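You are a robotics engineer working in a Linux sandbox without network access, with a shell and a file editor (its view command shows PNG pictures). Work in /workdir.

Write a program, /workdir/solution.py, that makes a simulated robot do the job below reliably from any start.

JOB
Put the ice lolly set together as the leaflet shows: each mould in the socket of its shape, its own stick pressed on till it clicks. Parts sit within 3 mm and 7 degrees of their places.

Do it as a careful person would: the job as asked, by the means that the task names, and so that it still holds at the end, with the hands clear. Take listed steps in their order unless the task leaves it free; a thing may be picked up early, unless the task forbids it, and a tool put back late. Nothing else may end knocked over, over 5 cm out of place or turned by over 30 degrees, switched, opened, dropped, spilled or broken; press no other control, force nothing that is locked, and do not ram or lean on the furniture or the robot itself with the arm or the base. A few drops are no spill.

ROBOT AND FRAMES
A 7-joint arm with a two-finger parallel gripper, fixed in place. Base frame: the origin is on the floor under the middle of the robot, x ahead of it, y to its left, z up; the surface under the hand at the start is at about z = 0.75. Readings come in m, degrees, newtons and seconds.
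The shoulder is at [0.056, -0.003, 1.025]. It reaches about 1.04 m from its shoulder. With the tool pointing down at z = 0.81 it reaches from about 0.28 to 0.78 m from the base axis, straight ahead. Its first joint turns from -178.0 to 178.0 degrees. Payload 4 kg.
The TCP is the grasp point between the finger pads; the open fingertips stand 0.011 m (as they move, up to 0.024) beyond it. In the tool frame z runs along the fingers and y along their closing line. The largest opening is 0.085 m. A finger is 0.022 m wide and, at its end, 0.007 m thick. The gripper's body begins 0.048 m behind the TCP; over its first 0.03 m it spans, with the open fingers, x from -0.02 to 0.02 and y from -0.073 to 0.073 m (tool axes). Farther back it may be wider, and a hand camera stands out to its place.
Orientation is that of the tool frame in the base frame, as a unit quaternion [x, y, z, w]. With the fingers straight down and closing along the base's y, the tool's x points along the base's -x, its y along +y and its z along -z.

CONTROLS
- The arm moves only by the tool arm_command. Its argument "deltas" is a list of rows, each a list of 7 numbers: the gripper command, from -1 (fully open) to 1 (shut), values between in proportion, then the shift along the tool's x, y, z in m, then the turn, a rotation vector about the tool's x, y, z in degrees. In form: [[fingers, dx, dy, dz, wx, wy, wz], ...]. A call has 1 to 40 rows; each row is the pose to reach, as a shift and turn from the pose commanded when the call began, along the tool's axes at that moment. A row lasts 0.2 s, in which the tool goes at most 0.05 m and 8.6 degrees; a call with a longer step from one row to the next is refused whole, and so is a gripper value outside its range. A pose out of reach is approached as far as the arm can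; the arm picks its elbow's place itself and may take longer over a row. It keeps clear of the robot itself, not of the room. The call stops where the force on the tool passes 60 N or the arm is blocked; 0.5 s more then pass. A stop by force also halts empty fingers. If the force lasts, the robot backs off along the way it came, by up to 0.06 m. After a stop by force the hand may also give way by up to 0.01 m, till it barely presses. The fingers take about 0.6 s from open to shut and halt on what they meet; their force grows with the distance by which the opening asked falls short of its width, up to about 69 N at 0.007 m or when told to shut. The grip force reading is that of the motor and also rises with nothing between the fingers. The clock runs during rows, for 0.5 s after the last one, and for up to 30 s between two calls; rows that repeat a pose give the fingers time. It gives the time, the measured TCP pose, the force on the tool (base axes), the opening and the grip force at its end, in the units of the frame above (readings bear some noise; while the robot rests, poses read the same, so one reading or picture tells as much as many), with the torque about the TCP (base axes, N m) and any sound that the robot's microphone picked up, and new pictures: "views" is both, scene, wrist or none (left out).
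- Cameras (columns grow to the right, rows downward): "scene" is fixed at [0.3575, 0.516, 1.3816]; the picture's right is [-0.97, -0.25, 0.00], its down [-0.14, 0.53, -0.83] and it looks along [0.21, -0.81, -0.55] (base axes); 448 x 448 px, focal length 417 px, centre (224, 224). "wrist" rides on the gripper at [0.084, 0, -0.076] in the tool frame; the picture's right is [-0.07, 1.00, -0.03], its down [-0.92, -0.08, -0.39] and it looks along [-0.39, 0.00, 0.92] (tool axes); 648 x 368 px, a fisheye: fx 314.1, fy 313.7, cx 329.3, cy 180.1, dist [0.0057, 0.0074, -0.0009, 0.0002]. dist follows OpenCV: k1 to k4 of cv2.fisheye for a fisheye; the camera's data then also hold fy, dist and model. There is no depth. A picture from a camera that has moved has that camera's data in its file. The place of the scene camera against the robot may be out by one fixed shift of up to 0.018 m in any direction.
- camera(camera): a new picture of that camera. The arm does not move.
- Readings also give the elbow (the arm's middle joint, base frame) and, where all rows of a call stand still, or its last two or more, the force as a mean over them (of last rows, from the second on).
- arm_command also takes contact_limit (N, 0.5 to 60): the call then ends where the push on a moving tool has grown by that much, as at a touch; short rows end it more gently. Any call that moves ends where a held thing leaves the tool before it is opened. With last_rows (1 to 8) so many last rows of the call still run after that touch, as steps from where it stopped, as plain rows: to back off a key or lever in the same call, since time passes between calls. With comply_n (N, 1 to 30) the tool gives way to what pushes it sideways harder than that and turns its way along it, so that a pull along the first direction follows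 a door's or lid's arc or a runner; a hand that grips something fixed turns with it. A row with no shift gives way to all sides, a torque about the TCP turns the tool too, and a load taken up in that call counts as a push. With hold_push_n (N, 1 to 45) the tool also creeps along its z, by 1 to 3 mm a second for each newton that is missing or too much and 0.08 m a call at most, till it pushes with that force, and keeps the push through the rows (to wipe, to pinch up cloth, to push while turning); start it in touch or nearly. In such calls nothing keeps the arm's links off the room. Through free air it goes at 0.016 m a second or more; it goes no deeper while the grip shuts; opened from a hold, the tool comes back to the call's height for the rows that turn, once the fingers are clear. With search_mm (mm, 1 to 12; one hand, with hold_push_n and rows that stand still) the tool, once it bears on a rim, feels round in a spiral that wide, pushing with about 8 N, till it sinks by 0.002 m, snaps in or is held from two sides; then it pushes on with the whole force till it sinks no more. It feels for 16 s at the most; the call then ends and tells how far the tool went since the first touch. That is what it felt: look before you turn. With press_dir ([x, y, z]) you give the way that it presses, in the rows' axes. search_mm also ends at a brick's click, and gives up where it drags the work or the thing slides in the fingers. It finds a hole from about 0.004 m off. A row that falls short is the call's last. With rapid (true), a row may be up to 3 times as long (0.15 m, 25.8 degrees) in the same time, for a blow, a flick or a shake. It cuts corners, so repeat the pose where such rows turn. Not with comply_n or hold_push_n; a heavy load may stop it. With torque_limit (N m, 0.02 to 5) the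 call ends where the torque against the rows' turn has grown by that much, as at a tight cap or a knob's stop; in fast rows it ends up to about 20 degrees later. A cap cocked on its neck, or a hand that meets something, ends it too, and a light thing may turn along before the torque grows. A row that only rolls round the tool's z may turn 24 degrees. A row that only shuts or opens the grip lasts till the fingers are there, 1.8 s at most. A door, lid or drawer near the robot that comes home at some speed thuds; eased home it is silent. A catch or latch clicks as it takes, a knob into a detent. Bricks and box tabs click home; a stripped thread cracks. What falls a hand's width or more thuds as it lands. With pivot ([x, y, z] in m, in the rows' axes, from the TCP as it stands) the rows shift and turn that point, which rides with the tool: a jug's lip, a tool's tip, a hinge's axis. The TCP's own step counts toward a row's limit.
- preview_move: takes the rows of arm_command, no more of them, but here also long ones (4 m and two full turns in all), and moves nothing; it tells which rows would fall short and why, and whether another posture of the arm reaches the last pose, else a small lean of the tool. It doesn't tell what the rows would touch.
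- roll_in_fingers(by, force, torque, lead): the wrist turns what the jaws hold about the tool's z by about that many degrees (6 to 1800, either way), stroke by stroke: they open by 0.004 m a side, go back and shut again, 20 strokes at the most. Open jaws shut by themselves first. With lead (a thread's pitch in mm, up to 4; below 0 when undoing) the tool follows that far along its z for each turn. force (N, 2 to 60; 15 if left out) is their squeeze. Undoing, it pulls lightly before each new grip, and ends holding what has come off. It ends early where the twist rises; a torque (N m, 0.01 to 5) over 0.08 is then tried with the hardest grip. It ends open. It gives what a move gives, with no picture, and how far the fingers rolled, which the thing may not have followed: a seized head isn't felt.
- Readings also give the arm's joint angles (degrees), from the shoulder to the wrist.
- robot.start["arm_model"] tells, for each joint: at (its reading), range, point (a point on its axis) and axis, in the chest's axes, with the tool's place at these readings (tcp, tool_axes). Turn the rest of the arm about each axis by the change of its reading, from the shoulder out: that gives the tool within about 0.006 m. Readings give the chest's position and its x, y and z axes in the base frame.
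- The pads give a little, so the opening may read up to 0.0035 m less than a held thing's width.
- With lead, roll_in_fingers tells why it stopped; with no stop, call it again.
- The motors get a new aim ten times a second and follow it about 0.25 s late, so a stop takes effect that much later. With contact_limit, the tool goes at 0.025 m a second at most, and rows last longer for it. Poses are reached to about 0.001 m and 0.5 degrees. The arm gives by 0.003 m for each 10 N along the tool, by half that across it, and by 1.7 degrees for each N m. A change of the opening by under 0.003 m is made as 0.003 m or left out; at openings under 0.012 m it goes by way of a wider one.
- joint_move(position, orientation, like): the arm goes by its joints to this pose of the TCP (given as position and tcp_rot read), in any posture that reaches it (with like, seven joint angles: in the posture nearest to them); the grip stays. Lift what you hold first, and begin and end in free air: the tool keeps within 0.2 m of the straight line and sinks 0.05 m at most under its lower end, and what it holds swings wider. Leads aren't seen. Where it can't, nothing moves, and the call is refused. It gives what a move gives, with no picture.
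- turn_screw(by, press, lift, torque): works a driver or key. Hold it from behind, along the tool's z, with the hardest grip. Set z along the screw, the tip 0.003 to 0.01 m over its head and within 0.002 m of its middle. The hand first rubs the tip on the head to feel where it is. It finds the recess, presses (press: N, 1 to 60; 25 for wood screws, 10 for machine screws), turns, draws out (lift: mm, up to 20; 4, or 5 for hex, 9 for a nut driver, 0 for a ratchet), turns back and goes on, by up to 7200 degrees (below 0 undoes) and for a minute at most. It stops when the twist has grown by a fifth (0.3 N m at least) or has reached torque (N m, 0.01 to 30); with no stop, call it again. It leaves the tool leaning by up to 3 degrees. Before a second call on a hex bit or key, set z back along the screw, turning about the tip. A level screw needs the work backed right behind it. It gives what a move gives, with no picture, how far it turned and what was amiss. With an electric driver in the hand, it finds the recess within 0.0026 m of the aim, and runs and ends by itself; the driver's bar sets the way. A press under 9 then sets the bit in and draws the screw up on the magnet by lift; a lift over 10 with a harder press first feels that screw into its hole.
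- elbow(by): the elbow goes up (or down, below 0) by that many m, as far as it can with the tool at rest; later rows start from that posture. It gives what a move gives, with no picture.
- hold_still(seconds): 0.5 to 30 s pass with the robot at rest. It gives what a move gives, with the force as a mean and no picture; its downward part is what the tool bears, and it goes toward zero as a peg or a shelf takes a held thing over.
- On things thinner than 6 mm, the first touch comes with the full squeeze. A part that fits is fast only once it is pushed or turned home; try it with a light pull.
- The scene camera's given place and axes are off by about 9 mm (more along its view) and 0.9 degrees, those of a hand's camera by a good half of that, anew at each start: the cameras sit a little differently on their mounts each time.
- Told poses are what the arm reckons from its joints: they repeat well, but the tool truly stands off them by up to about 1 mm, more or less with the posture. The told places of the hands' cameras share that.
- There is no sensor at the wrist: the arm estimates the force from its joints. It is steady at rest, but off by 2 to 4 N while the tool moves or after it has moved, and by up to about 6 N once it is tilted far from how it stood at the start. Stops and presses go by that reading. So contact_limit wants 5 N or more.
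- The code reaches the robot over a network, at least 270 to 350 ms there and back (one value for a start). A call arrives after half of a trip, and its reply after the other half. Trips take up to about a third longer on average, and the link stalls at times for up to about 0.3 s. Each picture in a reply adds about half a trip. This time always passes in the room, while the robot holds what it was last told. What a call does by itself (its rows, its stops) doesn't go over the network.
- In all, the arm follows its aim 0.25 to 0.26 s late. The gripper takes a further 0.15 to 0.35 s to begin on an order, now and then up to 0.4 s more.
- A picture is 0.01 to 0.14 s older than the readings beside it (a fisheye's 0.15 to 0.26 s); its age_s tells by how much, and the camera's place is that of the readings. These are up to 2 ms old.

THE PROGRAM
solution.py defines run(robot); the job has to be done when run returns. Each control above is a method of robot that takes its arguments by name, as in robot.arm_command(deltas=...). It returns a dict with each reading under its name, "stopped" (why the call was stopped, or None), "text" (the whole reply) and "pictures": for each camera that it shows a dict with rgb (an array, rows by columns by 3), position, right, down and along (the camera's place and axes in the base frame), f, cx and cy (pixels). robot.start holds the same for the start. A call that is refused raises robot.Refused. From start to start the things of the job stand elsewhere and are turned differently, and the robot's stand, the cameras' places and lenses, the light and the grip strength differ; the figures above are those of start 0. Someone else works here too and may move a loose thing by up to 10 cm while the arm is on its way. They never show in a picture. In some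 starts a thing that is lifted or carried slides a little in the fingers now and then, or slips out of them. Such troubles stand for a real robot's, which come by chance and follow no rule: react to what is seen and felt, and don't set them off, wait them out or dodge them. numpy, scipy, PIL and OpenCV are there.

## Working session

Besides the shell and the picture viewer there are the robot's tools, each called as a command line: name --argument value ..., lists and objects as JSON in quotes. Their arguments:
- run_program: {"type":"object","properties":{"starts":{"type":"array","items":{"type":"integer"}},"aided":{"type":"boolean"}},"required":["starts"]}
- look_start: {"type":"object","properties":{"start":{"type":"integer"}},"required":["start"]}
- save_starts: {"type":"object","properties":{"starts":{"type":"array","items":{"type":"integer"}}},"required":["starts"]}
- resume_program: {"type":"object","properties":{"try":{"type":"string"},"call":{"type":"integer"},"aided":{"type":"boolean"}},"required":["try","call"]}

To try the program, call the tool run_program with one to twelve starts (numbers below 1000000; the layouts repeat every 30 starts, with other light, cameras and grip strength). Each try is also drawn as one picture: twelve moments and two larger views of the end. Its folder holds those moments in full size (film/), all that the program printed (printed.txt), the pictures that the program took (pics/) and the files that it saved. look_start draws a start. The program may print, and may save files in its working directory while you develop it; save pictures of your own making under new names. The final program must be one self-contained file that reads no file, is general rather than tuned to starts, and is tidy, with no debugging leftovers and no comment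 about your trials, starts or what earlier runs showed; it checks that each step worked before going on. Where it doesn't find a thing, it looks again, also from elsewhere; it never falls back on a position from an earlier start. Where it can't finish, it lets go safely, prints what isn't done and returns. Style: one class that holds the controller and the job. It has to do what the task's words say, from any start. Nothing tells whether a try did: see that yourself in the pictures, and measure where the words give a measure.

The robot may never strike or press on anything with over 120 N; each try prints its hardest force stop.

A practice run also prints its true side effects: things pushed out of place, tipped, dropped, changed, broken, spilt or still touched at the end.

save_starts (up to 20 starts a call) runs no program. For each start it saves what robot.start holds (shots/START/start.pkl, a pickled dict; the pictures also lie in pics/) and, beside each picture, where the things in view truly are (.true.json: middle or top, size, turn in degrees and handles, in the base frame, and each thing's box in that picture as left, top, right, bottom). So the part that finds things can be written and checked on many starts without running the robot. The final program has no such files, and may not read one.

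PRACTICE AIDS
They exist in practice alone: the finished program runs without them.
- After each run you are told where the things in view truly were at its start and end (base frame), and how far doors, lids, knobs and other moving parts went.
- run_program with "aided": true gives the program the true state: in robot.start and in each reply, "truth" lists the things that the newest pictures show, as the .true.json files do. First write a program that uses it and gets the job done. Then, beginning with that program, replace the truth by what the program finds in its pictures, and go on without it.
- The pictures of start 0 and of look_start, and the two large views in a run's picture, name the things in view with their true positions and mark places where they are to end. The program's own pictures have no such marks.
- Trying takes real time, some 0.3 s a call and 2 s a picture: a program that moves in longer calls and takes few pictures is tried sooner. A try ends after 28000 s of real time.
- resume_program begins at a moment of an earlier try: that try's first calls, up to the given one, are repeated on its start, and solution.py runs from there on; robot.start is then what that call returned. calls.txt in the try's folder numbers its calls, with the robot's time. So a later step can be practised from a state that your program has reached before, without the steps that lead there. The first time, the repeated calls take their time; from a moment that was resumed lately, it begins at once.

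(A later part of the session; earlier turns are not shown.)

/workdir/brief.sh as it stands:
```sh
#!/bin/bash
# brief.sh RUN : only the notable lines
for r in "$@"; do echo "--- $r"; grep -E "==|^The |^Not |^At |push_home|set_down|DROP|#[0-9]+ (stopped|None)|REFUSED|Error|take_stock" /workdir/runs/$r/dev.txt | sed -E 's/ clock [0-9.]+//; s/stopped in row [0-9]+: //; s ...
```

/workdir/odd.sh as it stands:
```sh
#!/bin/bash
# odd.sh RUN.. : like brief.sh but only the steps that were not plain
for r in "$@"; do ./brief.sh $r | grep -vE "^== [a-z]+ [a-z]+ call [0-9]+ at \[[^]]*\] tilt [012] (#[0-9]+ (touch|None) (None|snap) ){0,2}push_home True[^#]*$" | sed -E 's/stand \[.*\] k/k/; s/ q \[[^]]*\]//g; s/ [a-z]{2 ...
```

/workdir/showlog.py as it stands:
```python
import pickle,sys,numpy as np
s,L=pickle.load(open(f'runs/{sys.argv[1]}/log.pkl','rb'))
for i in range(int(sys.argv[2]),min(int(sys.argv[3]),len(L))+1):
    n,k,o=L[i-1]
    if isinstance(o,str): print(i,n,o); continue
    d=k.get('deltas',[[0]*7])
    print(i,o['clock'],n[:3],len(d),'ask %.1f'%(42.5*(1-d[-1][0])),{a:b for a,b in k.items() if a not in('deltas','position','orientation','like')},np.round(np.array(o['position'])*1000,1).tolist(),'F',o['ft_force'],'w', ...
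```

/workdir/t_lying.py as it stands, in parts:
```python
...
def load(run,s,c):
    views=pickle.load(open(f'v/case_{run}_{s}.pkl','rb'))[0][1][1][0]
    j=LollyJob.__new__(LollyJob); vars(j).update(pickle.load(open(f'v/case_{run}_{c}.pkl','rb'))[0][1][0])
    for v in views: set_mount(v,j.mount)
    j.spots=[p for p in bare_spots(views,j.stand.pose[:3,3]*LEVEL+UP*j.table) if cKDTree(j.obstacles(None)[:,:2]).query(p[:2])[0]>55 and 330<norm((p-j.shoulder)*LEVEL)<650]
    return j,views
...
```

run_program --starts '[100,101,102,103,104,105,106,107,108,109,110,111]'

```text
start 100: the program ran to its end; ended at 1559 s after 724 calls; force stops 0; side effects: none; picture: runs/021_start100/film.png
truly, at the start (base frame, m): lolly stand middle [0.599, -0.122, 0.77], turned -170.0 degrees; round lolly mould middle [0.571, 0.212, 0.814], turned 150.0 degrees; square lolly mould middle [0.708, 0.087, 0.814], turned -87.0 degrees; flat lolly mould middle [0.533, 0.123, 0.814], turned 145.0 degrees; hexagon lolly mould middle [0.662, 0.179, 0.814], turned -107.0 degrees; triangle lolly mould middle [0.62, 0.091, 0.814], turned -48.0 degrees; round lolly stick middle [0.486, -0.359, 0.824], turned 139.0 degrees; square lolly stick middle [0.484, -0.271, 0.825], turned -130.0 degrees; flat lolly stick middle [0.575, -0.285, 0.825], turned -65.0 degrees; hexagon lolly stick middle [0.654, -0.325, 0.825], turned -90.0 degrees; triangle lolly stick middle [0.57, -0.383, 0.825], turned -125.0 degrees; stick board middle [0.546, -0.357, 0.788], turned -105.0 degrees
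truly, at the end (base frame, m): lolly stand middle [0.599, -0.122, 0.77], turned -170.0 degrees; round lolly mould middle [0.629, -0.088, 0.799], turned 26.0 degrees; square lolly mould middle [0.665, -0.139, 0.799], turned -80.0 degrees; flat lolly mould middle [0.603, -0.149, 0.799], turned -171.0 degrees; hexagon lolly mould middle [0.543, -0.16, 0.799], turned 129.0 degrees; triangle lolly mould middle [0.561, -0.096, 0.799], turned -52.0 degrees; round lolly stick middle [0.486, -0.359, 0.824], turned 139.0 degrees; square lolly stick middle [0.665, -0.139, 0.836], turned -170.0 degrees; flat lolly stick middle [0.603, -0.149, 0.836], turned 7.0 degrees; hexagon lolly stick middle [0.543, -0.16, 0.836], turned -110.0 degrees; triangle lolly stick middle [0.56, -0.096, 0.836], turned -55.0 degrees; spray bottle middle [0.41, -0.651, 0.888], turned 109.0 degrees; stick board middle [0.546, -0.357, 0.788], turned -105.0 degrees
truly, parts that move: kitchen scale tare button slides from 0 (shut) to 2 (open) mm: -0 at the start, -0 to -0 on the way, -0 at the end
At the square mould: it is not between the fingers.
At the square mould: it has not been got by its top.
At the square mould: it does not go in.
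At the triangle stick: the arm fell short.
At the triangle stick: it is not in sight.
At the triangle stick: it is not in sight.
At the triangle stick: it is not in sight.
At the triangle stick: it is not in sight.
Not in place: the triangle stick, the round stick.

start 101: the program ran to its end; ended at 727 s after 337 calls; force stops 0; side effects: none; picture: runs/021_start101/film.png
truly, at the start (base frame, m): lolly stand middle [0.497, 0.167, 0.765], turned 15.0 degrees; round lolly mould middle [0.564, 0.537, 0.809], turned 47.0 degrees; square lolly mould middle [0.654, 0.488, 0.809], turned -127.0 degrees; flat lolly mould middle [0.49, 0.417, 0.809], turned -180.0 degrees; hexagon lolly mould middle [0.47, 0.512, 0.809], turned -173.0 degrees; triangle lolly mould middle [0.58, 0.441, 0.809], turned -20.0 degrees; round lolly stick middle [0.517, -0.126, 0.82], turned -94.0 degrees; square lolly stick middle [0.51, -0.029, 0.82], turned -119.0 degrees; flat lolly stick middle [0.602, -0.026, 0.82], turned -54.0 degrees; hexagon lolly stick middle [0.685, -0.069, 0.819], turned 116.0 degrees; triangle lolly stick middle [0.614, -0.124, 0.82], turned -114.0 degrees; stick board middle [0.587, -0.103, 0.783], turned -94.0 degrees
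truly, at the end (base frame, m): lolly stand middle [0.497, 0.167, 0.765], turned 15.0 degrees; round lolly mould middle [0.471, 0.13, 0.794], turned 70.0 degrees; square lolly mould middle [0.43, 0.178, 0.794], turned -77.0 degrees; flat lolly mould middle [0.49, 0.194, 0.794], turned -165.0 degrees; hexagon lolly mould middle [0.55, 0.211, 0.794], turned -165.0 degrees; triangle lolly mould middle [0.538, 0.147, 0.794], turned 16.0 degrees; round lolly stick middle [0.471, 0.13, 0.831], turned -60.0 degrees; square lolly stick middle [0.43, 0.178, 0.831], turned -74.0 degrees; flat lolly stick middle [0.49, 0.194, 0.831], turned -165.0 degrees; hexagon lolly stick middle [0.55, 0.211, 0.831], turned -165.0 degrees; triangle lolly stick middle [0.539, 0.146, 0.831], turned -105.0 degrees; porridge oats box middle [0.55, -0.428, 0.856], turned -89.0 degrees
truly, parts that move: kitchen scale tare button slides from 0 (shut) to 2 (open) mm: -0 at the start, -0 to -0 on the way, -0 at the end
The set is put together.

start 102: the program ran to its end; ended at 813 s after 372 calls; force stops 0; side effects: none; picture: runs/021_start102/film.png
truly, at the start (base frame, m): lolly stand middle [0.511, -0.097, 0.771], turned -53.0 degrees; round lolly mould middle [0.631, 0.195, 0.821], turned -26.0 degrees; square lolly mould middle [0.66, 0.085, 0.821], turned 94.0 degrees; flat lolly mould middle [0.477, 0.164, 0.821], turned -51.0 degrees; hexagon lolly mould middle [0.54, 0.253, 0.821], turned -36.0 degrees; triangle lolly mould middle [0.565, 0.109, 0.821], turned -73.0 degrees; round lolly stick middle [0.467, -0.422, 0.832], turned -140.0 degrees; square lolly stick middle [0.46, -0.329, 0.833], turned -125.0 degrees; flat lolly stick middle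 [0.563, -0.337, 0.833], turned -60.0 degrees; hexagon lolly stick middle [0.654, -0.375, 0.833], turned -85.0 degrees; triangle lolly stick middle [0.565, -0.447, 0.833], turned -120.0 degrees; stick board middle [0.537, -0.42, 0.792], turned -100.0 degrees; kitchen roll middle [0.234, -0.341, 0.868], turned 35.0 degrees; lolly leaflet middle [0.863, -0.143, 0.886], turned -95.0 degrees
truly, at the end (base frame, m): lolly stand middle [0.511, -0.097, 0.771], turned -53.0 degrees; round lolly mould middle [0.462, -0.085, 0.804], turned -83.0 degrees; square lolly mould middle [0.496, -0.023, 0.804], turned 37.0 degrees; flat lolly mould middle [0.536, -0.077, 0.804], turned -53.0 degrees; hexagon lolly mould middle [0.577, -0.133, 0.804], turned -54.0 degrees; triangle lolly mould middle [0.508, -0.148, 0.804], turned -53.0 degrees; round lolly stick middle [0.462, -0.085, 0.846], turned -179.0 degrees; square lolly stick middle [0.496, -0.023, 0.846], turned -53.0 degrees; flat lolly stick middle [0.537, -0.078, 0.846], turned -53.0 degrees; hexagon lolly stick middle [0.577, -0.133, 0.846], turned -53.0 degrees; triangle lolly stick middle [0.507, -0.149, 0.846], turned -54.0 degrees; kitchen roll middle [0.234, -0.341, 0.868], turned 35.0 degrees; porridge oats box middle [0.496, -0.684, 0.862], turned -69.0 degrees
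truly, parts that move: kitchen scale tare button slides from 0 (shut) to 2 (open) mm: -0 at the start, -0 to -0 on the way, -0 at the end
At the square mould: it is not between the fingers.
The set is put together.

start 103: the program ran to its end; ended at 789 s after 368 calls; force stops 0; side effects: none; picture: runs/021_start103/film.png
truly, at the start (base frame, m): lolly stand middle [0.617, -0.158, 0.76], turned 115.0 degrees; round lolly mould middle [0.636, 0.175, 0.804], turned 15.0 degrees; square lolly mould middle [0.731, 0.02, 0.804], turned 179.0 degrees; flat lolly mould middle [0.576, 0.1, 0.804], turned 130.0 degrees; hexagon lolly mould middle [0.713, 0.119, 0.804], turned 85.0 degrees; triangle lolly mould middle [0.65, 0.047, 0.804], turned -70.0 degrees; round lolly stick middle [0.471, -0.515, 0.814], turned -95.0 degrees; square lolly stick middle [0.466, -0.42, 0.814], turned -120.0 degrees; flat lolly stick middle [0.556, -0.418, 0.814], turned -55.0 degrees; hexagon lolly stick middle [0.639, -0.444, 0.814], turned -80.0 degrees; triangle lolly stick middle [0.558, -0.503, 0.813], turned 169.0 degrees; kitchen scale tare button middle [0.48, 0.334, 0.763], slid to -0.0 (shut 0.0, open 0.002); mould board middle [0.679, 0.117, 0.759], turned -120.0 degrees; kitchen scale middle [0.515, 0.43, 0.753], turned -53.0 degrees
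truly, at the end (base frame, m): lolly stand middle [0.617, -0.158, 0.76], turned 115.0 degrees; round lolly mould middle [0.657, -0.176, 0.789], turned -94.0 degrees; square lolly mould middle [0.618, -0.224, 0.789], turned 116.0 degrees; flat lolly mould middle [0.591, -0.17, 0.789], turned 115.0 degrees; hexagon lolly mould middle [0.566, -0.116, 0.789], turned -5.0 degrees; triangle lolly mould middle [0.631, -0.115, 0.789], turned -125.0 degrees; round lolly stick middle [0.657, -0.176, 0.825], turned 0.0 degrees; square lolly stick middle [0.618, -0.224, 0.825], turned -65.0 degrees; flat lolly stick middle [0.591, -0.17, 0.825], turned -64.0 degrees; hexagon lolly stick middle [0.566, -0.116, 0.825], turned -4.0 degrees; triangle lolly stick middle [0.63, -0.114, 0.825], turned -125.0 degrees; porridge oats box middle [0.46, -0.786, 0.858], turned -105.0 degrees
truly, parts that move: kitchen scale tare button slides from 0 (shut) to 2 (open) mm: -0 at the start, -0 to -0 on the way, -0 at the end
The set is put together.

start 104: the program ran to its end; ended at 732 s after 338 calls; force stops 0; side effects: none; picture: runs/021_start104/film.png
truly, at the start (base frame, m): lolly stand middle [0.626, -0.191, 0.77], turned 150.0 degrees; round lolly mould middle [0.504, -0.49, 0.819], turned -114.0 degrees; square lolly mould middle [0.563, -0.585, 0.819], turned -82.0 degrees; flat lolly mould middle [0.37, -0.563, 0.819], turned 150.0 degrees; hexagon lolly mould middle [0.403, -0.462, 0.819], turned -28.0 degrees; triangle lolly mould middle [0.467, -0.589, 0.819], turned -50.0 degrees; round lolly stick middle [0.589, 0.096, 0.83], turned -112.0 degrees; square lolly stick middle [0.614, 0.199, 0.83], turned -137.0 degrees; flat lolly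 stick middle [0.71, 0.171, 0.83], turned -72.0 degrees; hexagon lolly stick middle [0.787, 0.101, 0.829], turned 2.0 degrees; triangle lolly stick middle [0.69, 0.066, 0.83], turned -132.0 degrees; stick board middle [0.668, 0.098, 0.79], turned -112.0 degrees; kitchen scale tare button middle [0.389, 0.408, 0.771], slid to -0.0 (shut 0.0, open 0.002); kitchen scale middle [0.487, 0.436, 0.761], turned -107.0 degrees; clear hopper middle [0.767, 0.395, 0.799], turned -125.0 degrees
truly, at the end (base frame, m): lolly stand middle [0.626, -0.191, 0.77], turned 150.0 degrees; round lolly mould middle [0.675, -0.183, 0.802], turned -141.0 degrees; square lolly mould middle [0.67, -0.251, 0.802], turned -30.0 degrees; flat lolly mould middle [0.611, -0.217, 0.802], turned 151.0 degrees; hexagon lolly mould middle [0.553, -0.184, 0.802], turned -90.0 degrees; triangle lolly mould middle [0.61, -0.141, 0.802], turned 30.0 degrees; round lolly stick middle [0.675, -0.183, 0.842], turned 172.0 degrees; square lolly stick middle [0.67, -0.251, 0.842], turned 151.0 degrees; flat lolly stick middle [0.611, -0.218, 0.842], turned -30.0 degrees; hexagon lolly stick middle [0.553, -0.184, 0.842], turned -29.0 degrees; triangle lolly stick middle [0.611, -0.142, 0.842], turned -90.0 degrees; mould board middle [0.47, -0.506, 0.768], turned -100.0 degrees
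truly, parts that move: kitchen scale tare button slides from 0 (shut) to 2 (open) mm: -0 at the start, -0 to -0 on the way, -0 at the end
The set is put together.

start 105: the program ran to its end; ended at 739 s after 335 calls; force stops 0; side effects: none; picture: runs/021_start105/film.png
truly, at the start (base frame, m): lolly stand middle [0.559, -0.216, 0.778], turned 167.0 degrees; round lolly mould middle [0.698, 0.11, 0.828], turned -14.0 degrees; flat lolly mould middle [0.547, 0.066, 0.828], turned 138.0 degrees; hexagon lolly mould middle [0.602, 0.16, 0.828], turned 122.0 degrees; triangle lolly mould middle [0.639, 0.018, 0.828], turned -62.0 degrees; round lolly stick middle [0.416, -0.533, 0.839], turned -80.0 degrees; square lolly stick middle [0.474, -0.422, 0.84], turned -148.0 degrees; flat lolly stick middle [0.566, -0.469, 0.84], turned -83.0 degrees; hexagon lolly stick middle [0.635, -0.54, 0.84], turned -108.0 degrees; triangle lolly stick middle [0.525, -0.571, 0.84], turned -143.0 degrees; stick board middle [0.509, -0.535, 0.799], turned -123.0 degrees; lolly leaflet middle [0.882, -0.303, 0.892], turned -104.0 degrees; mould board middle [0.66, 0.102, 0.776], turned -112.0 degrees
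truly, at the end (base frame, m): lolly stand middle [0.559, -0.216, 0.778], turned 167.0 degrees; round lolly mould middle [0.604, -0.194, 0.811], turned -92.0 degrees; square lolly mould middle [0.619, -0.262, 0.811], turned 77.0 degrees; flat lolly mould middle [0.551, -0.246, 0.811], turned 167.0 degrees; hexagon lolly mould middle [0.485, -0.23, 0.811], turned -13.0 degrees; triangle lolly mould middle [0.531, -0.172, 0.811], turned -73.0 degrees; round lolly stick middle [0.604, -0.194, 0.853], turned -98.0 degrees; square lolly stick middle [0.619, -0.262, 0.853], turned 167.0 degrees; flat lolly stick middle [0.552, -0.246, 0.853], turned -13.0 degrees; hexagon lolly stick middle [0.485, -0.23, 0.853], turned -134.0 degrees; triangle lolly stick middle [0.529, -0.173, 0.853], turned -73.0 degrees; stick board middle [0.509, -0.535, 0.799], turned -123.0 degrees
truly, parts that move: kitchen scale tare button slides from 0 (shut) to 2 (open) mm: -0 at the start, -0 to -0 on the way, -0 at the end
The set is put together.

start 106: the program ran to its end; ended at 988 s after 470 calls; force stops 0; side effects: none; picture: runs/021_start106/film.png
truly, at the start (base frame, m): lolly stand middle [0.586, 0.11, 0.771], turned -82.0 degrees; round lolly mould middle [0.62, 0.489, 0.821], turned 92.0 degrees; square lolly mould middle [0.707, 0.415, 0.821], turned 128.0 degrees; flat lolly mould middle [0.512, 0.375, 0.821], turned 161.0 degrees; hexagon lolly mould middle [0.512, 0.484, 0.821], turned 51.0 degrees; triangle lolly mould middle [0.615, 0.381, 0.821], turned -30.0 degrees; round lolly stick middle [0.597, -0.21, 0.832], turned -77.0 degrees; square lolly stick middle [0.558, -0.109, 0.832], turned -102.0 degrees; flat lolly stick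 middle [0.655, -0.077, 0.832], turned -37.0 degrees; hexagon lolly stick middle [0.754, -0.077, 0.832], turned -62.0 degrees; triangle lolly stick middle [0.713, -0.173, 0.832], turned 162.0 degrees; porridge oats box middle [0.64, -0.441, 0.865], turned -92.0 degrees; stick board middle [0.664, -0.163, 0.792], turned -77.0 degrees; washing-up liquid middle [0.51, -0.491, 0.848], turned 24.0 degrees
truly, at the end (base frame, m): lolly stand middle [0.586, 0.11, 0.771], turned -82.0 degrees; round lolly mould middle [0.55, 0.143, 0.804], turned 20.0 degrees; square lolly mould middle [0.608, 0.182, 0.804], turned 98.0 degrees; flat lolly mould middle [0.617, 0.114, 0.804], turned -83.0 degrees; hexagon lolly mould middle [0.626, 0.046, 0.804], turned -23.0 degrees; triangle lolly mould middle [0.558, 0.067, 0.804], turned -82.0 degrees; round lolly stick middle [0.55, 0.143, 0.845], turned -157.0 degrees; square lolly stick middle [0.608, 0.182, 0.845], turned -82.0 degrees; flat lolly stick middle [0.617, 0.114, 0.845], turned -82.0 degrees; hexagon lolly stick middle [0.626, 0.046, 0.845], turned -82.0 degrees; triangle lolly stick middle [0.556, 0.066, 0.845], turned 158.0 degrees; washing-up liquid middle [0.51, -0.491, 0.848], turned 24.0 degrees
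truly, parts that move: kitchen scale tare button slides from 0 (shut) to 2 (open) mm: -0 at the start, -0 to -0 on the way, -0 at the end
At the triangle mould: it does not go in.
The set is put together.

start 107: the program ran to its end; ended at 792 s after 363 calls; force stops 0; side effects: none; picture: runs/021_start107/film.png
truly, at the start (base frame, m): lolly stand middle [0.666, -0.074, 0.768], turned -89.0 degrees; round lolly mould middle [0.721, -0.405, 0.815], turned 40.0 degrees; square lolly mould middle [0.556, -0.297, 0.815], turned -55.0 degrees; flat lolly mould middle [0.746, -0.305, 0.815], turned -22.0 degrees; hexagon lolly mould middle [0.62, -0.386, 0.815], turned -174.0 degrees; triangle lolly mould middle [0.649, -0.286, 0.815], turned 135.0 degrees; round lolly stick middle [0.673, 0.259, 0.825], turned -167.0 degrees; square lolly stick middle [0.721, 0.167, 0.826], turned 75.0 degrees; flat lolly stick middle [0.627, 0.14, 0.826], turned 140.0 degrees; hexagon lolly stick middle [0.533, 0.144, 0.826], turned 115.0 degrees; triangle lolly stick middle [0.589, 0.237, 0.826], turned 80.0 degrees; kitchen roll middle [0.375, -0.252, 0.865], turned -164.0 degrees; stick board middle [0.623, 0.222, 0.788], turned 100.0 degrees
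truly, at the end (base frame, m): lolly stand middle [0.666, -0.074, 0.768], turned -89.0 degrees; round lolly mould middle [0.635, -0.038, 0.799], turned 30.0 degrees; square lolly mould middle [0.696, -0.008, 0.799], turned 1.0 degrees; flat lolly mould middle [0.696, -0.074, 0.799], turned -89.0 degrees; hexagon lolly mould middle [0.697, -0.139, 0.799], turned -149.0 degrees; triangle lolly mould middle [0.632, -0.112, 0.799], turned 151.0 degrees; round lolly stick middle [0.635, -0.038, 0.838], turned 115.0 degrees; square lolly stick middle [0.696, -0.008, 0.838], turned 1.0 degrees; flat lolly stick middle [0.696, -0.074, 0.838], turned 90.0 degrees; hexagon lolly stick middle [0.697, -0.139, 0.838], turned 91.0 degrees; triangle lolly stick middle [0.632, -0.111, 0.838], turned 32.0 degrees; washing-up liquid middle [0.479, -0.673, 0.846], turned 74.0 degrees; kitchen roll middle [0.375, -0.252, 0.865], turned -164.0 degrees
truly, parts that move: kitchen scale tare button slides from 0 (shut) to 2 (open) mm: -0 at the start, -0 to -0 on the way, -0 at the end
The set is put together.

start 108: the program ran to its end; ended at 730 s after 338 calls; force stops 0; side effects: none; picture: runs/021_start108/film.png
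truly, at the start (base frame, m): lolly stand middle [0.582, -0.188, 0.767], turned 46.0 degrees; round lolly mould middle [0.553, -0.465, 0.815], turned 99.0 degrees; square lolly mould middle [0.62, -0.55, 0.815], turned 116.0 degrees; flat lolly mould middle [0.43, -0.551, 0.815], turned 157.0 degrees; hexagon lolly mould middle [0.45, -0.449, 0.815], turned 102.0 degrees; triangle lolly mould middle [0.528, -0.565, 0.815], turned -43.0 degrees; round lolly stick middle [0.534, 0.112, 0.825], turned -108.0 degrees; square lolly stick middle [0.552, 0.214, 0.825], turned -133.0 degrees; flat lolly stick middle [0.648, 0.193, 0.825], turned -68.0 degrees; hexagon lolly stick middle [0.73, 0.145, 0.825], turned -93.0 degrees; triangle lolly stick middle [0.652, 0.083, 0.825], turned -123.0 degrees; mould board middle [0.521, -0.484, 0.765], turned -93.0 degrees; porridge oats box middle [0.399, -0.75, 0.858], turned -91.0 degrees
truly, at the end (base frame, m): lolly stand middle [0.582, -0.188, 0.767], turned 46.0 degrees; round lolly mould middle [0.579, -0.237, 0.798], turned 138.0 degrees; square lolly mould middle [0.515, -0.214, 0.798], turned -135.0 degrees; flat lolly mould middle [0.561, -0.167, 0.798], turned -134.0 degrees; hexagon lolly mould middle [0.607, -0.12, 0.798], turned 106.0 degrees; triangle lolly mould middle [0.634, -0.185, 0.798], turned -74.0 degrees; round lolly stick middle [0.579, -0.237, 0.838], turned 84.0 degrees; square lolly stick middle [0.515, -0.214, 0.838], turned -134.0 degrees; flat lolly stick middle [0.561, -0.167, 0.838], turned -134.0 degrees; hexagon lolly stick middle [0.607, -0.12, 0.838], turned -74.0 degrees; triangle lolly stick middle [0.633, -0.186, 0.838], turned 163.0 degrees; mould board middle [0.521, -0.484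, 0.765], turned -93.0 degrees
truly, parts that move: kitchen scale tare button slides from 0 (shut) to 2 (open) mm: -0 at the start, -0 to -0 on the way, -0 at the end
The set is put together.

start 109: the program ran to its end; ended at 756 s after 360 calls; force stops 0; side effects: none; picture: runs/021_start109/film.png
truly, at the start (base frame, m): lolly stand middle [0.636, -0.089, 0.763], turned -36.0 degrees; round lolly mould middle [0.64, 0.213, 0.809], turned -125.0 degrees; square lolly mould middle [0.703, 0.129, 0.809], turned -63.0 degrees; flat lolly mould middle [0.52, 0.134, 0.809], turned 155.0 degrees; hexagon lolly mould middle [0.542, 0.231, 0.809], turned -120.0 degrees; triangle lolly mould middle [0.613, 0.118, 0.809], turned -45.0 degrees; round lolly stick middle [0.528, -0.408, 0.819], turned -88.0 degrees; square lolly stick middle [0.509, -0.31, 0.819], turned -113.0 degrees; flat lolly stick middle [0.603, -0.297, 0.819], turned -48.0 degrees; hexagon lolly stick middle [0.692, -0.313, 0.819], turned -73.0 degrees; triangle lolly stick middle [0.636, -0.371, 0.814], turned -87.0 degrees; stick board middle [0.596, -0.376, 0.782], turned -88.0 degrees
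truly, at the end (base frame, m): lolly stand middle [0.636, -0.089, 0.763], turned -36.0 degrees; round lolly mould middle [0.59, -0.092, 0.793], turned -159.0 degrees; square lolly mould middle [0.601, -0.029, 0.793], turned -124.0 degrees; flat lolly mould middle [0.653, -0.066, 0.793], turned 144.0 degrees; hexagon lolly mould middle [0.704, -0.103, 0.793], turned -156.0 degrees; triangle lolly mould middle [0.646, -0.135, 0.793], turned -35.0 degrees; round lolly stick middle [0.59, -0.092, 0.831], turned -125.0 degrees; square lolly stick middle [0.601, -0.029, 0.831], turned -126.0 degrees; flat lolly stick middle [0.653, -0.066, 0.831], turned -35.0 degrees; hexagon lolly stick middle [0.704, -0.103, 0.831], turned -97.0 degrees; triangle lolly stick middle [0.646, -0.136, 0.831], turned -35.0 degrees
truly, parts that move: kitchen scale tare button slides from 0 (shut) to 2 (open) mm: -0 at the start, -0 to -0 on the way, -0 at the end
The set is put together.

start 110: the program ran to its end; ended at 707 s after 335 calls; force stops 0; side effects: none; picture: runs/021_start110/film.png
truly, at the start (base frame, m): lolly stand middle [0.563, 0.016, 0.759], turned -10.0 degrees; round lolly mould middle [0.488, 0.35, 0.809], turned -119.0 degrees; square lolly mould middle [0.692, 0.314, 0.809], turned -36.0 degrees; flat lolly mould middle [0.506, 0.243, 0.809], turned 178.0 degrees; hexagon lolly mould middle [0.594, 0.373, 0.809], turned -90.0 degrees; triangle lolly mould middle [0.607, 0.265, 0.809], turned -22.0 degrees; round lolly stick middle [0.601, -0.332, 0.82], turned 21.0 degrees; square lolly stick middle [0.782, -0.254, 0.82], turned -175.0 degrees; flat lolly stick middle [0.692, -0.231, 0.821], turned -62.0 degrees; hexagon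 lolly stick middle [0.595, -0.205, 0.82], turned 157.0 degrees; triangle lolly stick middle [0.692, -0.34, 0.821], turned -122.0 degrees; mould board middle [0.57, 0.342, 0.758], turned -72.0 degrees
truly, at the end (base frame, m): lolly stand middle [0.563, 0.016, 0.759], turned -10.0 degrees; round lolly mould middle [0.52, -0.01, 0.792], turned -135.0 degrees; flat lolly mould middle [0.569, 0.046, 0.792], turned 171.0 degrees; hexagon lolly mould middle [0.637, 0.034, 0.792], turned -130.0 degrees; triangle lolly mould middle [0.595, -0.025, 0.792], turned -9.0 degrees; round lolly stick middle [0.52, -0.01, 0.834], turned 8.0 degrees; square lolly stick middle [0.501, 0.059, 0.834], turned -100.0 degrees; flat lolly stick middle [0.57, 0.046, 0.834], turned -9.0 degrees; hexagon lolly stick middle [0.637, 0.034, 0.834], turned 170.0 degrees; triangle lolly stick middle [0.595, -0.026, 0.834], turned -130.0 degrees; spray bottle middle [0.569, -0.641, 0.876], turned 170.0 degrees; porridge oats box middle [0.713, -0.614, 0.856], turned -46.0 degrees
truly, parts that move: kitchen scale tare button slides from 0 (shut) to 2 (open) mm: -0 at the start, -0 to -0 on the way, -0 at the end
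The set is put together.

start 111: the program ran to its end; ended at 854 s after 398 calls; force stops 0; side effects: none; picture: runs/021_start111/film.png
truly, at the start (base frame, m): lolly stand middle [0.665, -0.043, 0.775], turned 66.0 degrees; round lolly mould middle [0.66, -0.371, 0.822], turned 60.0 degrees; square lolly mould middle [0.586, -0.294, 0.822], turned -57.0 degrees; flat lolly mould middle [0.771, -0.275, 0.822], turned -17.0 degrees; hexagon lolly mould middle [0.761, -0.376, 0.822], turned 149.0 degrees; triangle lolly mould middle [0.675, -0.27, 0.822], turned 143.0 degrees; round lolly stick middle [0.573, 0.342, 0.832], turned 134.0 degrees; square lolly stick middle [0.654, 0.281, 0.832], turned 109.0 degrees; flat lolly stick middle [0.593, 0.207, 0.832], turned 174.0 degrees; hexagon lolly stick middle [0.515, 0.157, 0.832], turned 149.0 degrees; triangle lolly stick middle [0.508, 0.264, 0.832], turned 114.0 degrees; clear hopper middle [0.427, -0.044, 0.805], turned 143.0 degrees; clear hopper middle [0.386, -0.184, 0.805], turned -152.0 degrees; washing-up liquid middle [0.401, -0.35, 0.853], turned 42.0 degrees; stick board middle [0.544, 0.271, 0.795], turned 134.0 degrees
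truly, at the end (base frame, m): lolly stand middle [0.666, -0.043, 0.775], turned 65.0 degrees; round lolly mould middle [0.679, -0.089, 0.806], turned 133.0 degrees; square lolly mould middle [0.613, -0.09, 0.806], turned -24.0 degrees; hexagon lolly mould middle [0.666, 0.027, 0.806], turned 125.0 degrees; triangle lolly mould middle [0.711, -0.025, 0.806], turned -175.0 degrees; round lolly stick middle [0.679, -0.089, 0.845], turned -157.0 degrees; square lolly stick middle [0.613, -0.09, 0.845], turned 66.0 degrees; flat lolly stick middle [0.64, -0.031, 0.845], turned 65.0 degrees; hexagon lolly stick middle [0.666, 0.027, 0.845], turned 65.0 degrees; triangle lolly stick middle [0.711, -0.024, 0.845], turned 66.0 degrees; washing-up liquid middle [0.401, -0.35, 0.853], turned 42.0 degrees
truly, parts that move: kitchen scale tare button slides from 0 (shut) to 2 (open) mm: -0 at the start, -0 to -0 on the way, -0 at the end
At the flat mould: it is not between the fingers.
The set is put together.
```

```bash
cd /workdir; cp -r src src_021; ./odd.sh 021_start100 021_start102 021_start103 021_start106 021_start107 021_start109 021_start111
```

```text
--- 021_start100
 take_stock #42 k 0.961 parts 10 rs:1.00/4
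== mould square call 95 at [707.3 87.9 856. ] tilt 0 #104 the held thing left the tool thud
At the square mould: it is not between the fingers.
 take_stock #137 k 0.961 parts 10 rs:1.00/3 sm:0.83/82
== mould square call 137 at [707.9 -88.7 773.9] tilt 82 set_down #159 spots 10 set_down #179 spots 10 set_down #199 spots 10 set_down #219 spots 10 q [ 3. 40. -
At the square mould: it has not been got by its top.
 take_stock #252 k 0.961 parts 10 sm:0.92/79
== mould square call 252 at [533.7 31.7 776.3] tilt 79
 take_stock #295 k 0.961 parts 10 sm:0.92/31 rs:0.99/4
 take_stock #330 k 0.961 parts 10 sm:0.92/31 rs:0.98/4
 take_stock #365 k 0.961 parts 10 sm:0.92/30 rs:1.00/4
At the square mould: it does not go in. #371 touch None set_down #378 spots 11
 take_stock #412 k 0.961 parts 10 rs:0.99/4
== stick triangle call 566 at [ 569. -382.6 869.9] tilt 1 #584 touch None #585 touch None #586 None snap push_home True off [ 1.8 0.1 -0.1]
At the triangle stick: the arm fell short.
 take_stock #619 k 0.961 parts 9 rs:1.00/4
At the triangle stick: it is not in sight.
 take_stock #651 k 0.961 parts 9 rs:0.99/3
At the triangle stick: it is not in sight.
 take_stock #684 k 0.961 parts 9 rs:1.00/4
At the triangle stick: it is not in sight.
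 take_stock #717 k 0.961 parts 9 rs:1.00/4
At the triangle stick: it is not in sight.
Not in place: the triangle stick, the round stick.
--- 021_start102
 take_stock #42 k 1.074 parts 10 rs:1.00/6
== mould square call 96 at [659.9 83.7 867. ] tilt 1 #105 the held thing left the tool None
At the square mould: it is not between the fingers.
 take_stock #137 k 1.074 parts 10 rs:1.00/6
== stick round call 314 at [ 467.6 -417.1 882.1] tilt 6 #331 touch snap push_home True off [ 0.5 -0.1 -0.6]
 take_stock #368 k 1.074 parts 10 
The set is put together.
--- 021_start103
 take_stock #43 k 0.947 parts 10 ts:0.97/4
 take_stock #206 k 0.947 parts 10 ts:0.97/3
== stick triangle call 283 at [ 556.1 -502.2 857.2] tilt 3 #301 touch snap push_home True off [ 0.4 -0.2 -0.2]
 take_stock #364 k 0.947 parts 10 
The set is put together.
--- 021_start106
 take_stock #42 k 1.072 parts 10
== mould triangle call 120 at [614.3 379.3 867.4] tilt 0 #137 touch None #140 touch None #143 touch None #146 touch None #149 touch None #152 touch None #155 touch None push_home False off [ 0.6 0.1 19.9] #165 touch None #168 to
At the triangle mould: it does not go in. #217 touch None set_down #224 spots 16
 take_stock #256 k 1.072 parts 10
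 take_stock #466 k 1.072 parts 10 
The set is put together.
--- 021_start107
 take_stock #42 k 1.021 parts 10 rs:0.98/4
 take_stock #97 k 1.021 parts 10 rs:0.98/5
== stick round call 304 at [668.9 257.1 873.6] tilt 5 #322 touch snap push_home True off [ 0.7 -0.4 -0.5]
 take_stock #359 k 1.021 parts 10 
The set is put together.
--- 021_start109
 take_stock #43 k 0.986 parts 10
 take_stock #201 k 0.986 parts 10
 take_stock #356 k 0.986 parts 10 
The set is put together.
--- 021_start111
 take_stock #42 k 1.003 parts 10
== mould flat call 68 at [ 770.9 -275. 864.2] tilt 0 #77 the held thing left the tool None
At the flat mould: it is not between the fingers.
 take_stock #110 k 1.003 parts 10 fm:0.99/88
== mould flat call 110 at [ 696.3 -189.5 790.4] tilt 88 #124 touch None set_down #131 spots 5 #149 touch None push_home True off [ 0.7 -0.1 -0.1]
 take_stock #394 k 1.003 parts 10 
The set is put together.
```

```bash
cd /workdir && grep -n "" runs/021_start100/dev.txt | sed -n '/== stick triangle/,+22p' | cut -c1-220 | head -30; python3 showlog.py 021_start100 584 592 | cut -c1-330
```

```text
228:== stick triangle call 566 clock 1228.9 at [ 569.  -382.6  869.9] tilt 1
229:   choose_grip tilt 5 cost 0.1 q [-37.  49.   0.  63.   1.  63.   3.] t0.5
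230:   measure #568 stick [1.0] d [ 0.2 -0.2  1.2] [-0.4  0.2  0.2] 
231:   measure #570 stick [0.99] d [-0.1  0.2 -0.8] [-0.1 -0.1 -0.1] 
232:   pick w 14.7/15.4 F 59.8 q [-34.  46.   8.  58.  -7.  71.   6.]
233:   measure #577 stick* [0.7] d [ 0.1 -0.1  1.2] [-0.1 -0.1 -1.6] 
234:   measure_stand #577 [0.96, 0.89, 0.94, 1.0, 0.88] d [-0.5 -0.4] 0.0 
235:   measure #579 stick* [0.82] d [ 0.  -0.1  0.5] [-0.1 -0.  -1.1] 
236:   measure_stand #579 [0.93, 0.94, 0.97, 0.92, 0.92] d [-0.1  0. ] 0.1 
237:   #584 stopped in row 22: touch None [-1.9, 0.9, 0.8] 0.0147
238:   #585 stopped in row 12: touch None [-2.0, 0.8, -0.7] 0.0147
239:   #586 None snap [-8.0, 2.3, 28.5] 0.0147
240:   push_home True off [ 1.8  0.1 -0.1] F [-8.0, 2.3, 28.5] q [-21.  35. -11.  91.   3.  52.  52.]
241:  !! let_go #588 the arm fell short
242:  !! place #588 the arm fell short
243:At the triangle stick: the arm fell short.
244:   measure_stand #619 [0.69, 0.69, 0.72, 0.4, 0.92] d [ 0.3 -0. ] -0.3 
245:   take_stock #619 stand [ 598.8 -122.   785.9] [  -0.    -0.  -170.5] k 0.961 parts 9 rs:1.00/4
246:  !! place #619 it is not in sight
247:At the triangle stick: it is not in sight.
248:   measure_stand #651 [0.87, 0.63, 0.52, 0.37, 0.96] d [-0.1  0.2] 0.2 
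249:   take_stock #651 stand [ 598.7 -121.8  785.9] [  -0.    -0.  -170.3] k 0.961 parts 9 rs:0.99/3
250:  !! place #651 it is not in sight
584 1269.4 arm 25 ask 5.4 {'contact_limit': 12} [558.4, -97.4, 883.6] F [-1.9, 0.9, 0.8] w 0.0147 61.8 stopped in row 22: the force on the tool changed b 
585 1272.8 arm 12 ask 5.4 {'contact_limit': 25} [558.8, -97.0, 882.9] F [-2.0, 0.8, -0.7] w 0.0147 61.5 stopped in row 12: the force on the tool changed b 
586 1276.6 arm 15 ask 5.4 {'contact_limit': 45} [559.7, -97.1, 880.0] F [-8.0, 2.3, 28.5] w 0.0147 62.0  snap
587 1278.2 arm 4 ask 5.4 {} [560.0, -96.9, 880.0] F [-6.5, 2.2, 21.9] w 0.0147 61.7  
588 1280.8 arm 4 ask 19.4 {} [560.2, -96.9, 879.5] F [-1.8, 0.5, -0.5] w 0.0192 0.1  
589 1282.8 arm 4 ask 31.2 {} [560.2, -97.0, 879.6] F [-1.8, 0.5, -0.3] w 0.0312 0.1  
590 1284.6 arm 5 ask 31.2 {} [556.0, -98.8, 897.4] F [-1.1, 0.2, -1.2] w 0.0312 0.0  
591 1289.4 arm 20 ask 31.2 {} [648.4, -116.8, 1190.4] F [-1.3, 0.4, -2.2] w 0.0312 0.1  
592 1292.9 arm 13 ask 31.2 {} [333.0, -336.5, 1189.8] F [-0.9, 0.0, -1.0] w 0.0312 0.0  
```

```bash
cd /workdir && sed -n '/== mould square call 137/,/== mould triangle/p' runs/021_start100/dev.txt | cut -c1-170 | head -90
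```

```text
== mould square call 137 clock 292.1 at [707.9 -88.7 773.9] tilt 82
   choose_grip tilt 90 cost 10.5 q [  2.  54.   0.  73.  10.  46. -84.] t0.9
   measure #140 mould [0.97] d [ 0.2 -0.1 -0.8] [ 0.7  0.9 -0. ] 
   measure #142 mould [0.93] d [ 0.3 -0.  -3.4] [2.7 2.8 0.4] 
   pick w 25.5/25.2 F 42.7 q [  6.  52.  14.  65.  -9.  61. -70.]
   measure #149 mould* [0.99] d [-0.2 -0.2 -1.1] [-0.2 -3.2  0.3] 
   let_go [0.99, 0.47]
   set_down #159 spots 10 q [-24.  41. -28.  92.  18.  55.  80.]
   choose_grip tilt 70 cost 10.5 q [14. 44.  0. 98. 24. 45. 58.] t0.2
   measure #161 mould [1.0] d [-1.4 -1.3 -4. ] [ 0.9 -0.2  1.2] 
   measure #163 mould [1.0] d [ 0.1 -0.2 -0.4] [-0.5  0.  -0. ] 
   pick w 30.7/30.8 F 42.1 q [  1.  40. -19.  96.  35.  56.  52.]
   measure #169 mould* [1.0] d [-0.4 -0.2  0.4] [-0.8 -0.1  0.5] 
   let_go [0.95, 0.23]
   set_down #179 spots 10 q [  3.  40. -20.  93.  33.  59.  50.]
   choose_grip tilt 70 cost 10.5 q [14. 44.  0. 97. 23. 46. 58.] t0.2
   measure #181 mould [1.0] d [-0.1 -0.1 -3.7] [ 0.3  0.1 -0. ] 
   measure #183 mould [1.0] d [ 0.2 -0.  -0.1] [-0.2 -0.1 -0. ] 
   pick w 30.5/30.8 F 42.6 q [  2.  40. -19.  95.  34.  57.  51.]
   measure #189 mould* [1.0] d [-0.2  0.   0.2] [-0.5 -0.5  0.2] 
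   let_go [0.93, 0.08]
   set_down #199 spots 10 q [  3.  41. -20.  93.  34.  60.  50.]
   choose_grip tilt 70 cost 10.5 q [14. 44.  0. 97. 23. 46. 58.] t0.2
   measure #201 mould [1.0] d [-0.3  1.  -4. ] [ 0.4 -0.3 -0.2] 
   measure #203 mould [0.99] d [0.  0.  0.4] [-0.  -0.1 -0.1] 
   pick w 30.7/30.8 F 42.4 q [  2.  40. -19.  95.  35.  57.  51.]
   measure #209 mould* [1.0] d [-0.1 -0.2  0.2] [-0.4 -0.1  0.3] 
   let_go [0.97, 0.22]
   set_down #219 spots 10 q [  3.  40. -20.  94.  34.  59.  50.]
  !! place #219 it has not been got by its top
At the square mould: it has not been got by its top.
   measure_stand #252 [0.96, 1.0, 1.0, 1.0, 1.0] d [-0.2  0.5] 0.0 
   take_stock #252 stand [ 598.5 -121.   785.9] [  -0.    -0.  -170.1] k 0.961 parts 10 rs:0.98/1 ss:1.00/0 fs:0.98/1 ts:0.99/1 rm:1.00/0 hs:1.00/0 tm:1.00/0 sm:0.92/79
== mould square call 252 clock 540.3 at [533.7  31.7 776.3] tilt 79
   choose_grip tilt 60 cost 8.0 q [15. 47.  0. 92. 22. 52. 60.] t0.2
   measure #256 mould [1.0] d [ 0.3 -0.8 -7.2] [-6.5 -3.8  0.4] 
   measure #258 mould [0.89] d [-0.2 -0.2 -0.6] [-1.3 -0.5  0.1] 
   pick w 30.5/30.8 F 42.3 q [  8.  44. -19.  93.  43.  64.  41.]
   measure #265 mould* [1.0] d [0.7 1.  0.3] [-7.  -1.5  0.4] 
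   measure_stand #265 [1.0, 0.55, 0.0, 0.0, 0.0] d [0. 0.] 0.0 
   measure #269 mould* [0.73, 0.4] d [-0.2 -0.5  0.1] [ 0.  -0.1  0.7] 
   measure #271 mould* [1.0] d [ 1.  -0.9  1.5] [ 2.4  3.8 -0.4] 
   measure #273 mould* [1.0] d [-0.   0.3  0.3] [ 0.2 -0.  -0. ] 
   measure #275 mould* [1.0] d [ 0.  -0.   0.3] [-0.1 -0.1 -0.1] 
   measure #277 mould* [0.99] d [ 0.2  0.1 -0.2] [ 0.  -0.1 -0.2] 
   measure #279 mould* [1.0] d [-0.1 -0.2 -0.3] [-0.   0.2  0.5] 
   measure #281 mould* [0.87] d [-0.1  0.  -0.1] [-0.2 -0.2 -0.7] 
   measure #283 mould* [0.76, 0.74] d [ 0.1 -0.5 -1.9] [0.2 0.6 0.3] 
   measure #285 mould* [0.99] d [ 0.3 -0.   1.4] [-0.3 -0.3  0.2] 
   measure #287 mould* [0.86] d [-0.2  0.  -0.2] [0.1 0.2 0.1] 
   measure #289 mould* [0.86] d [ 0.5  0.2 -0.9] [-0.1  0.  -0.2] 
   measure #291 mould* [0.93] d [-0.  -0.1  1. ] [ 0.1 -0.2  0.3] 
   measure #293 mould* [0.47, 0.46] d [0. 0. 0.] [ 0.  0. -0.] 
   measure #295 mould* [0.55, 0.55] d [0. 0. 0.] [ 0. -0.  0.] 
   measure_stand #295 [0.93, 1.0, 1.0, 1.0, 1.0] d [ 0.1 -0.3] 0.0 
   take_stock #295 stand [ 598.5 -121.3  785.9] [  -0.    -0.  -170.1] k 0.961 parts 10 sm:0.92/31 tm:1.00/0 fs:1.00/1 rs:0.99/4 rm:1.00/0 ts:0.99/0 hs:0.99/1 ss:0.98/1
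   measure #298 mould* [0.75, 0.38] d [ 0.1  0.5 -1. ] [-4.7 -0.1 -0.3] 
   measure_stand #298 [1.0, 0.7, 0.0, 0.0, 0.0] d [-0.2  0.8] 0.6 
   measure #300 mould* [1.0] d [ 0.1 -0.2 -0.5] [ 0.4 -0.4  0.2] 
   measure_stand #300 [1.0, 0.7, 0.5, 0.0, 0.0] d [-0.   0.1] 0.1 
   measure #304 mould* [1.0] d [ 1.5 -0.8  1.5] [ 1.7  3.8 -0.4] 
   measure #306 mould* [0.99] d [-0.3  0.4 -0.2] [0.2 0.1 0.4] 
   measure #308 mould* [0.99] d [0.1 0.2 0.4] [-0.2 -0.3 -0. ] 
   measure #310 mould* [1.0] d [ 0.2 -0.  -0.1] [-0.1  0.  -0. ] 
   measure #312 mould* [0.99] d [-0.1 -0.5 -0.4] [-0.  -0.1  0.1] 
   measure #314 mould* [0.69, 0.69] d [-0.2 -0.  -0.1] [-0.1  0.3 -0.2] 
   measure #316 mould* [0.34, 0.36] d [0. 0. 0.] [-0.  0. -0.] 
   measure #318 mould* [0.39, 0.7] d [0.1 0.4 0.7] [ 0.4 -1.2  0.2] 
   measure #320 mould* [1.0] d [-0.2  1.   2.2] [ 3.4 -1.1  0.8] 
   measure #322 mould* [1.0] d [-0.1 -0.5 -0.6] [ 0.9  1.  -0.3] 
   measure #324 mould* [1.0] d [ 0.2 -0.1 -0.3] [-0.1  0.2 -0.1] 
   measure #326 mould* [1.0] d [-0.2 -0.2 -0.8] [-1.   0.4  0.1] 
   measure #328 mould* [1.0] d [0.3 0.2 0.9] [-1.  -0.2 -0.4] 
   measure #330 mould* [0.99] d [-0.1 -0.2 -0.7] [ 0.2  0.1 -0. ] 
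   measure_stand #330 [0.91, 1.0, 1.0, 1.0, 1.0] d [ 0.2 -0.9] -0.8 
   take_stock #330 stand [ 598.6 -121.3  785.9] [  -0.    -0.  -170.2] k 0.961 parts 10 sm:0.92/31 rm:1.00/1 tm:1.00/1 fs:1.00/1 ss:0.99/1 hs:0.98/1 rs:0.98/4 ts:0.97/1
   measure #333 mould* [0.99] d [-0.2  1.5  4.8] [-0.6 -0.5  0.7] 
   measure_stand #333 [0.96, 0.9, 0.0, 0.0, 0.0] d [0.1 1. ] 0.6 
   measure #335 mould* [0.98] d [-0.   0.1  0.5] [-0.4  1.  -0.6] 
   measure_stand #335 [0.96, 0.96, 0.13, 0.0, 0.0] d [ 0.  -0.2] 0.0 
   measure #339 mould* [1.0] d [-0.3 -0.2 -0.1] [ 0.1 -0.4  0.1] 
   measure #341 mould* [1.0] d [ 0.3  0.3 -0.2] [ 0.1 -0.3 -0.4] 
   measure #343 mould* [1.0] d [ 0.5 -1.2  2.3] [-0.7 -0.4 -0.2] 
   measure #345 mould* [1.0] d [ 0.5 -0.3  0.3] [-1.4  1.   0.8] 
   measure #347 mould* [1.0] d [ 0.1  0.4 -0.1] [-0.3  0.2  0.4] 
   measure #349 mould* [1.0] d [0.  0.1 0. ] [ 0.5  0.1 -0.2] 
   measure #351 mould* [1.0] d [ 0.5 -0.4  0.6] [ 0.6 -0.1  0. ] 
   measure #353 mould* [1.0] d [-0.4  0.1 -0.8] [0.5 0.5 0.1] 
   measure #355 mould* [1.0] d [ 0.2 -0.2 -0.2] [ 0.7  0.  -0.2] 
   measure #357 mould* [1.0] d [0.6 0.1 0.4] [ 0.3  0.1 -0.5] 
```

```bash
cd /workdir && python3 - <<'E'
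import pickle,numpy as np,glob
s,L=pickle.load(open('runs/021_start100/log.pkl','rb'))
for i in (584,585,586,587,588):
    n,k,o=L[i-1]; print(i,len(k['deltas']),k['deltas'][-1]); print(o['text'][:420].replace('\n',' | '))
print([k for k in o])
from collections import Counter
import re
C=Counter()
for f in glob.glob('runs/02[01]_*/log.pkl'):
    s,L=pickle.load(open(f,'rb'))
    for n,k,o in L:
        if isinstance(o,dict): C[re.sub(r'[-\d.]+','N',o['text'].split('\n')[0].split('clock')[0])[:200]]+=1
for k,v in C.most_common(): print(v,k)
E
```

```text
584 25 [0.87338, -0.00301, 9e-06, 0.035862, -0.0, -0.0, 0.0]
clock: 1269.4 | position: [0.5584, -0.0974, 0.8836] | tcp_rot: [0.932, 0.359, 0.039, -0.016] | ft_force: [-1.9, 0.9, 0.8] | ft_torque: [-0.18, -0.08, -0.23] | gripper_width: 0.0147 | gripper_force: 61.8 | joint angles: [-20.6, 34.8, -11.0, 90.7, 2.9, 52.2, 52.0] | elbow: [0.2817, -0.0891, 1.371] | joints allow a turn about the tool's z of: [280.0, -170.0] | chest position: [-0.0001, 0.0, 1.0249] | chest axes: [[1.0, 0.0, 0.0], [0.0, 1.0, 
585 12 [0.87338, -0.001528, -0.000469, 0.014927, -0.0, -0.0, -0.0]
clock: 1272.8 | position: [0.5588, -0.097, 0.8829] | tcp_rot: [0.932, 0.359, 0.04, -0.015] | ft_force: [-2.0, 0.8, -0.7] | ft_torque: [-0.21, -0.11, -0.22] | gripper_width: 0.0147 | gripper_force: 61.5 | joint angles: [-20.6, 34.9, -11.0, 90.8, 3.0, 52.0, 52.0] | elbow: [0.2817, -0.0891, 1.371] | joints allow a turn about the tool's z of: [280.0, -170.0] | chest position: [-0.0001, 0.0, 1.0249] | chest axes: [[1.0, 0.0, 0.0], [0.0, 1.0, 0
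586 15 [0.87338, -0.002559, -0.000479, 0.020159, 0.0, -0.0, -0.0]
clock: 1276.6 | position: [0.5597, -0.0971, 0.88] | tcp_rot: [0.932, 0.36, 0.04, -0.017] | ft_force: [-8.0, 2.3, 28.5] | ft_torque: [0.03, 0.48, -0.11] | gripper_width: 0.0147 | gripper_force: 62.0 | joint angles: [-20.8, 35.4, -11.2, 90.6, 2.9, 51.9, 52.3] | elbow: [0.2848, -0.0911, 1.3689] | joints allow a turn about the tool's z of: [280.0, -170.0] | chest position: [-0.0007, 0.0002, 1.0249] | chest axes: [[1.0, 0.0, 0.0007], [0.0, 1.0
587 4 [0.87338, 0.000406, 4e-06, -0.004733, 0.0, 0.0, -0.0]
clock: 1278.2 | position: [0.56, -0.0969, 0.88] | tcp_rot: [0.932, 0.36, 0.04, -0.017] | ft_force: [-6.5, 2.2, 21.9] | ft_torque: [-0.05, 0.32, -0.13] | gripper_width: 0.0147 | gripper_force: 61.7 | joint angles: [-20.7, 35.3, -11.1, 90.7, 3.0, 51.8, 52.2] | elbow: [0.2848, -0.0911, 1.3689] | joints allow a turn about the tool's z of: [280.0, -170.0] | chest position: [-0.0006, 0.0002, 1.0249] | chest axes: [[1.0, 0.0, 0.0005], [0.0, 1.0,
588 4 [0.543968, 0.0, 0.0, 0.0, 0.0, 0.0, -0.0]
clock: 1280.8 | position: [0.5602, -0.0969, 0.8795] | tcp_rot: [0.932, 0.36, 0.039, -0.017] | ft_force: [-1.8, 0.5, -0.5] | mean force: [-1.9, 0.37, -0.03] | ft_torque: [-0.22, -0.12, -0.27] | gripper_width: 0.0192 | gripper_force: 0.1 | joint angles: [-20.7, 35.4, -11.2, 90.6, 3.0, 51.8, 52.2] | elbow: [0.2848, -0.0911, 1.3689] | joints allow a turn about the tool's z of: [280.0, -170.0] | chest position: [-0.0001, -0.0001, 1.0248] | chest
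['stopped', 'text', 'clock', 'position', 'tcp_rot', 'ft_force', 'mean force', 'ft_torque', 'gripper_width', 'gripper_force', 'joint angles', 'elbow', "joints allow a turn about the tool's z of", 'chest position', 'chest axes', 'pictures']
9328 
```

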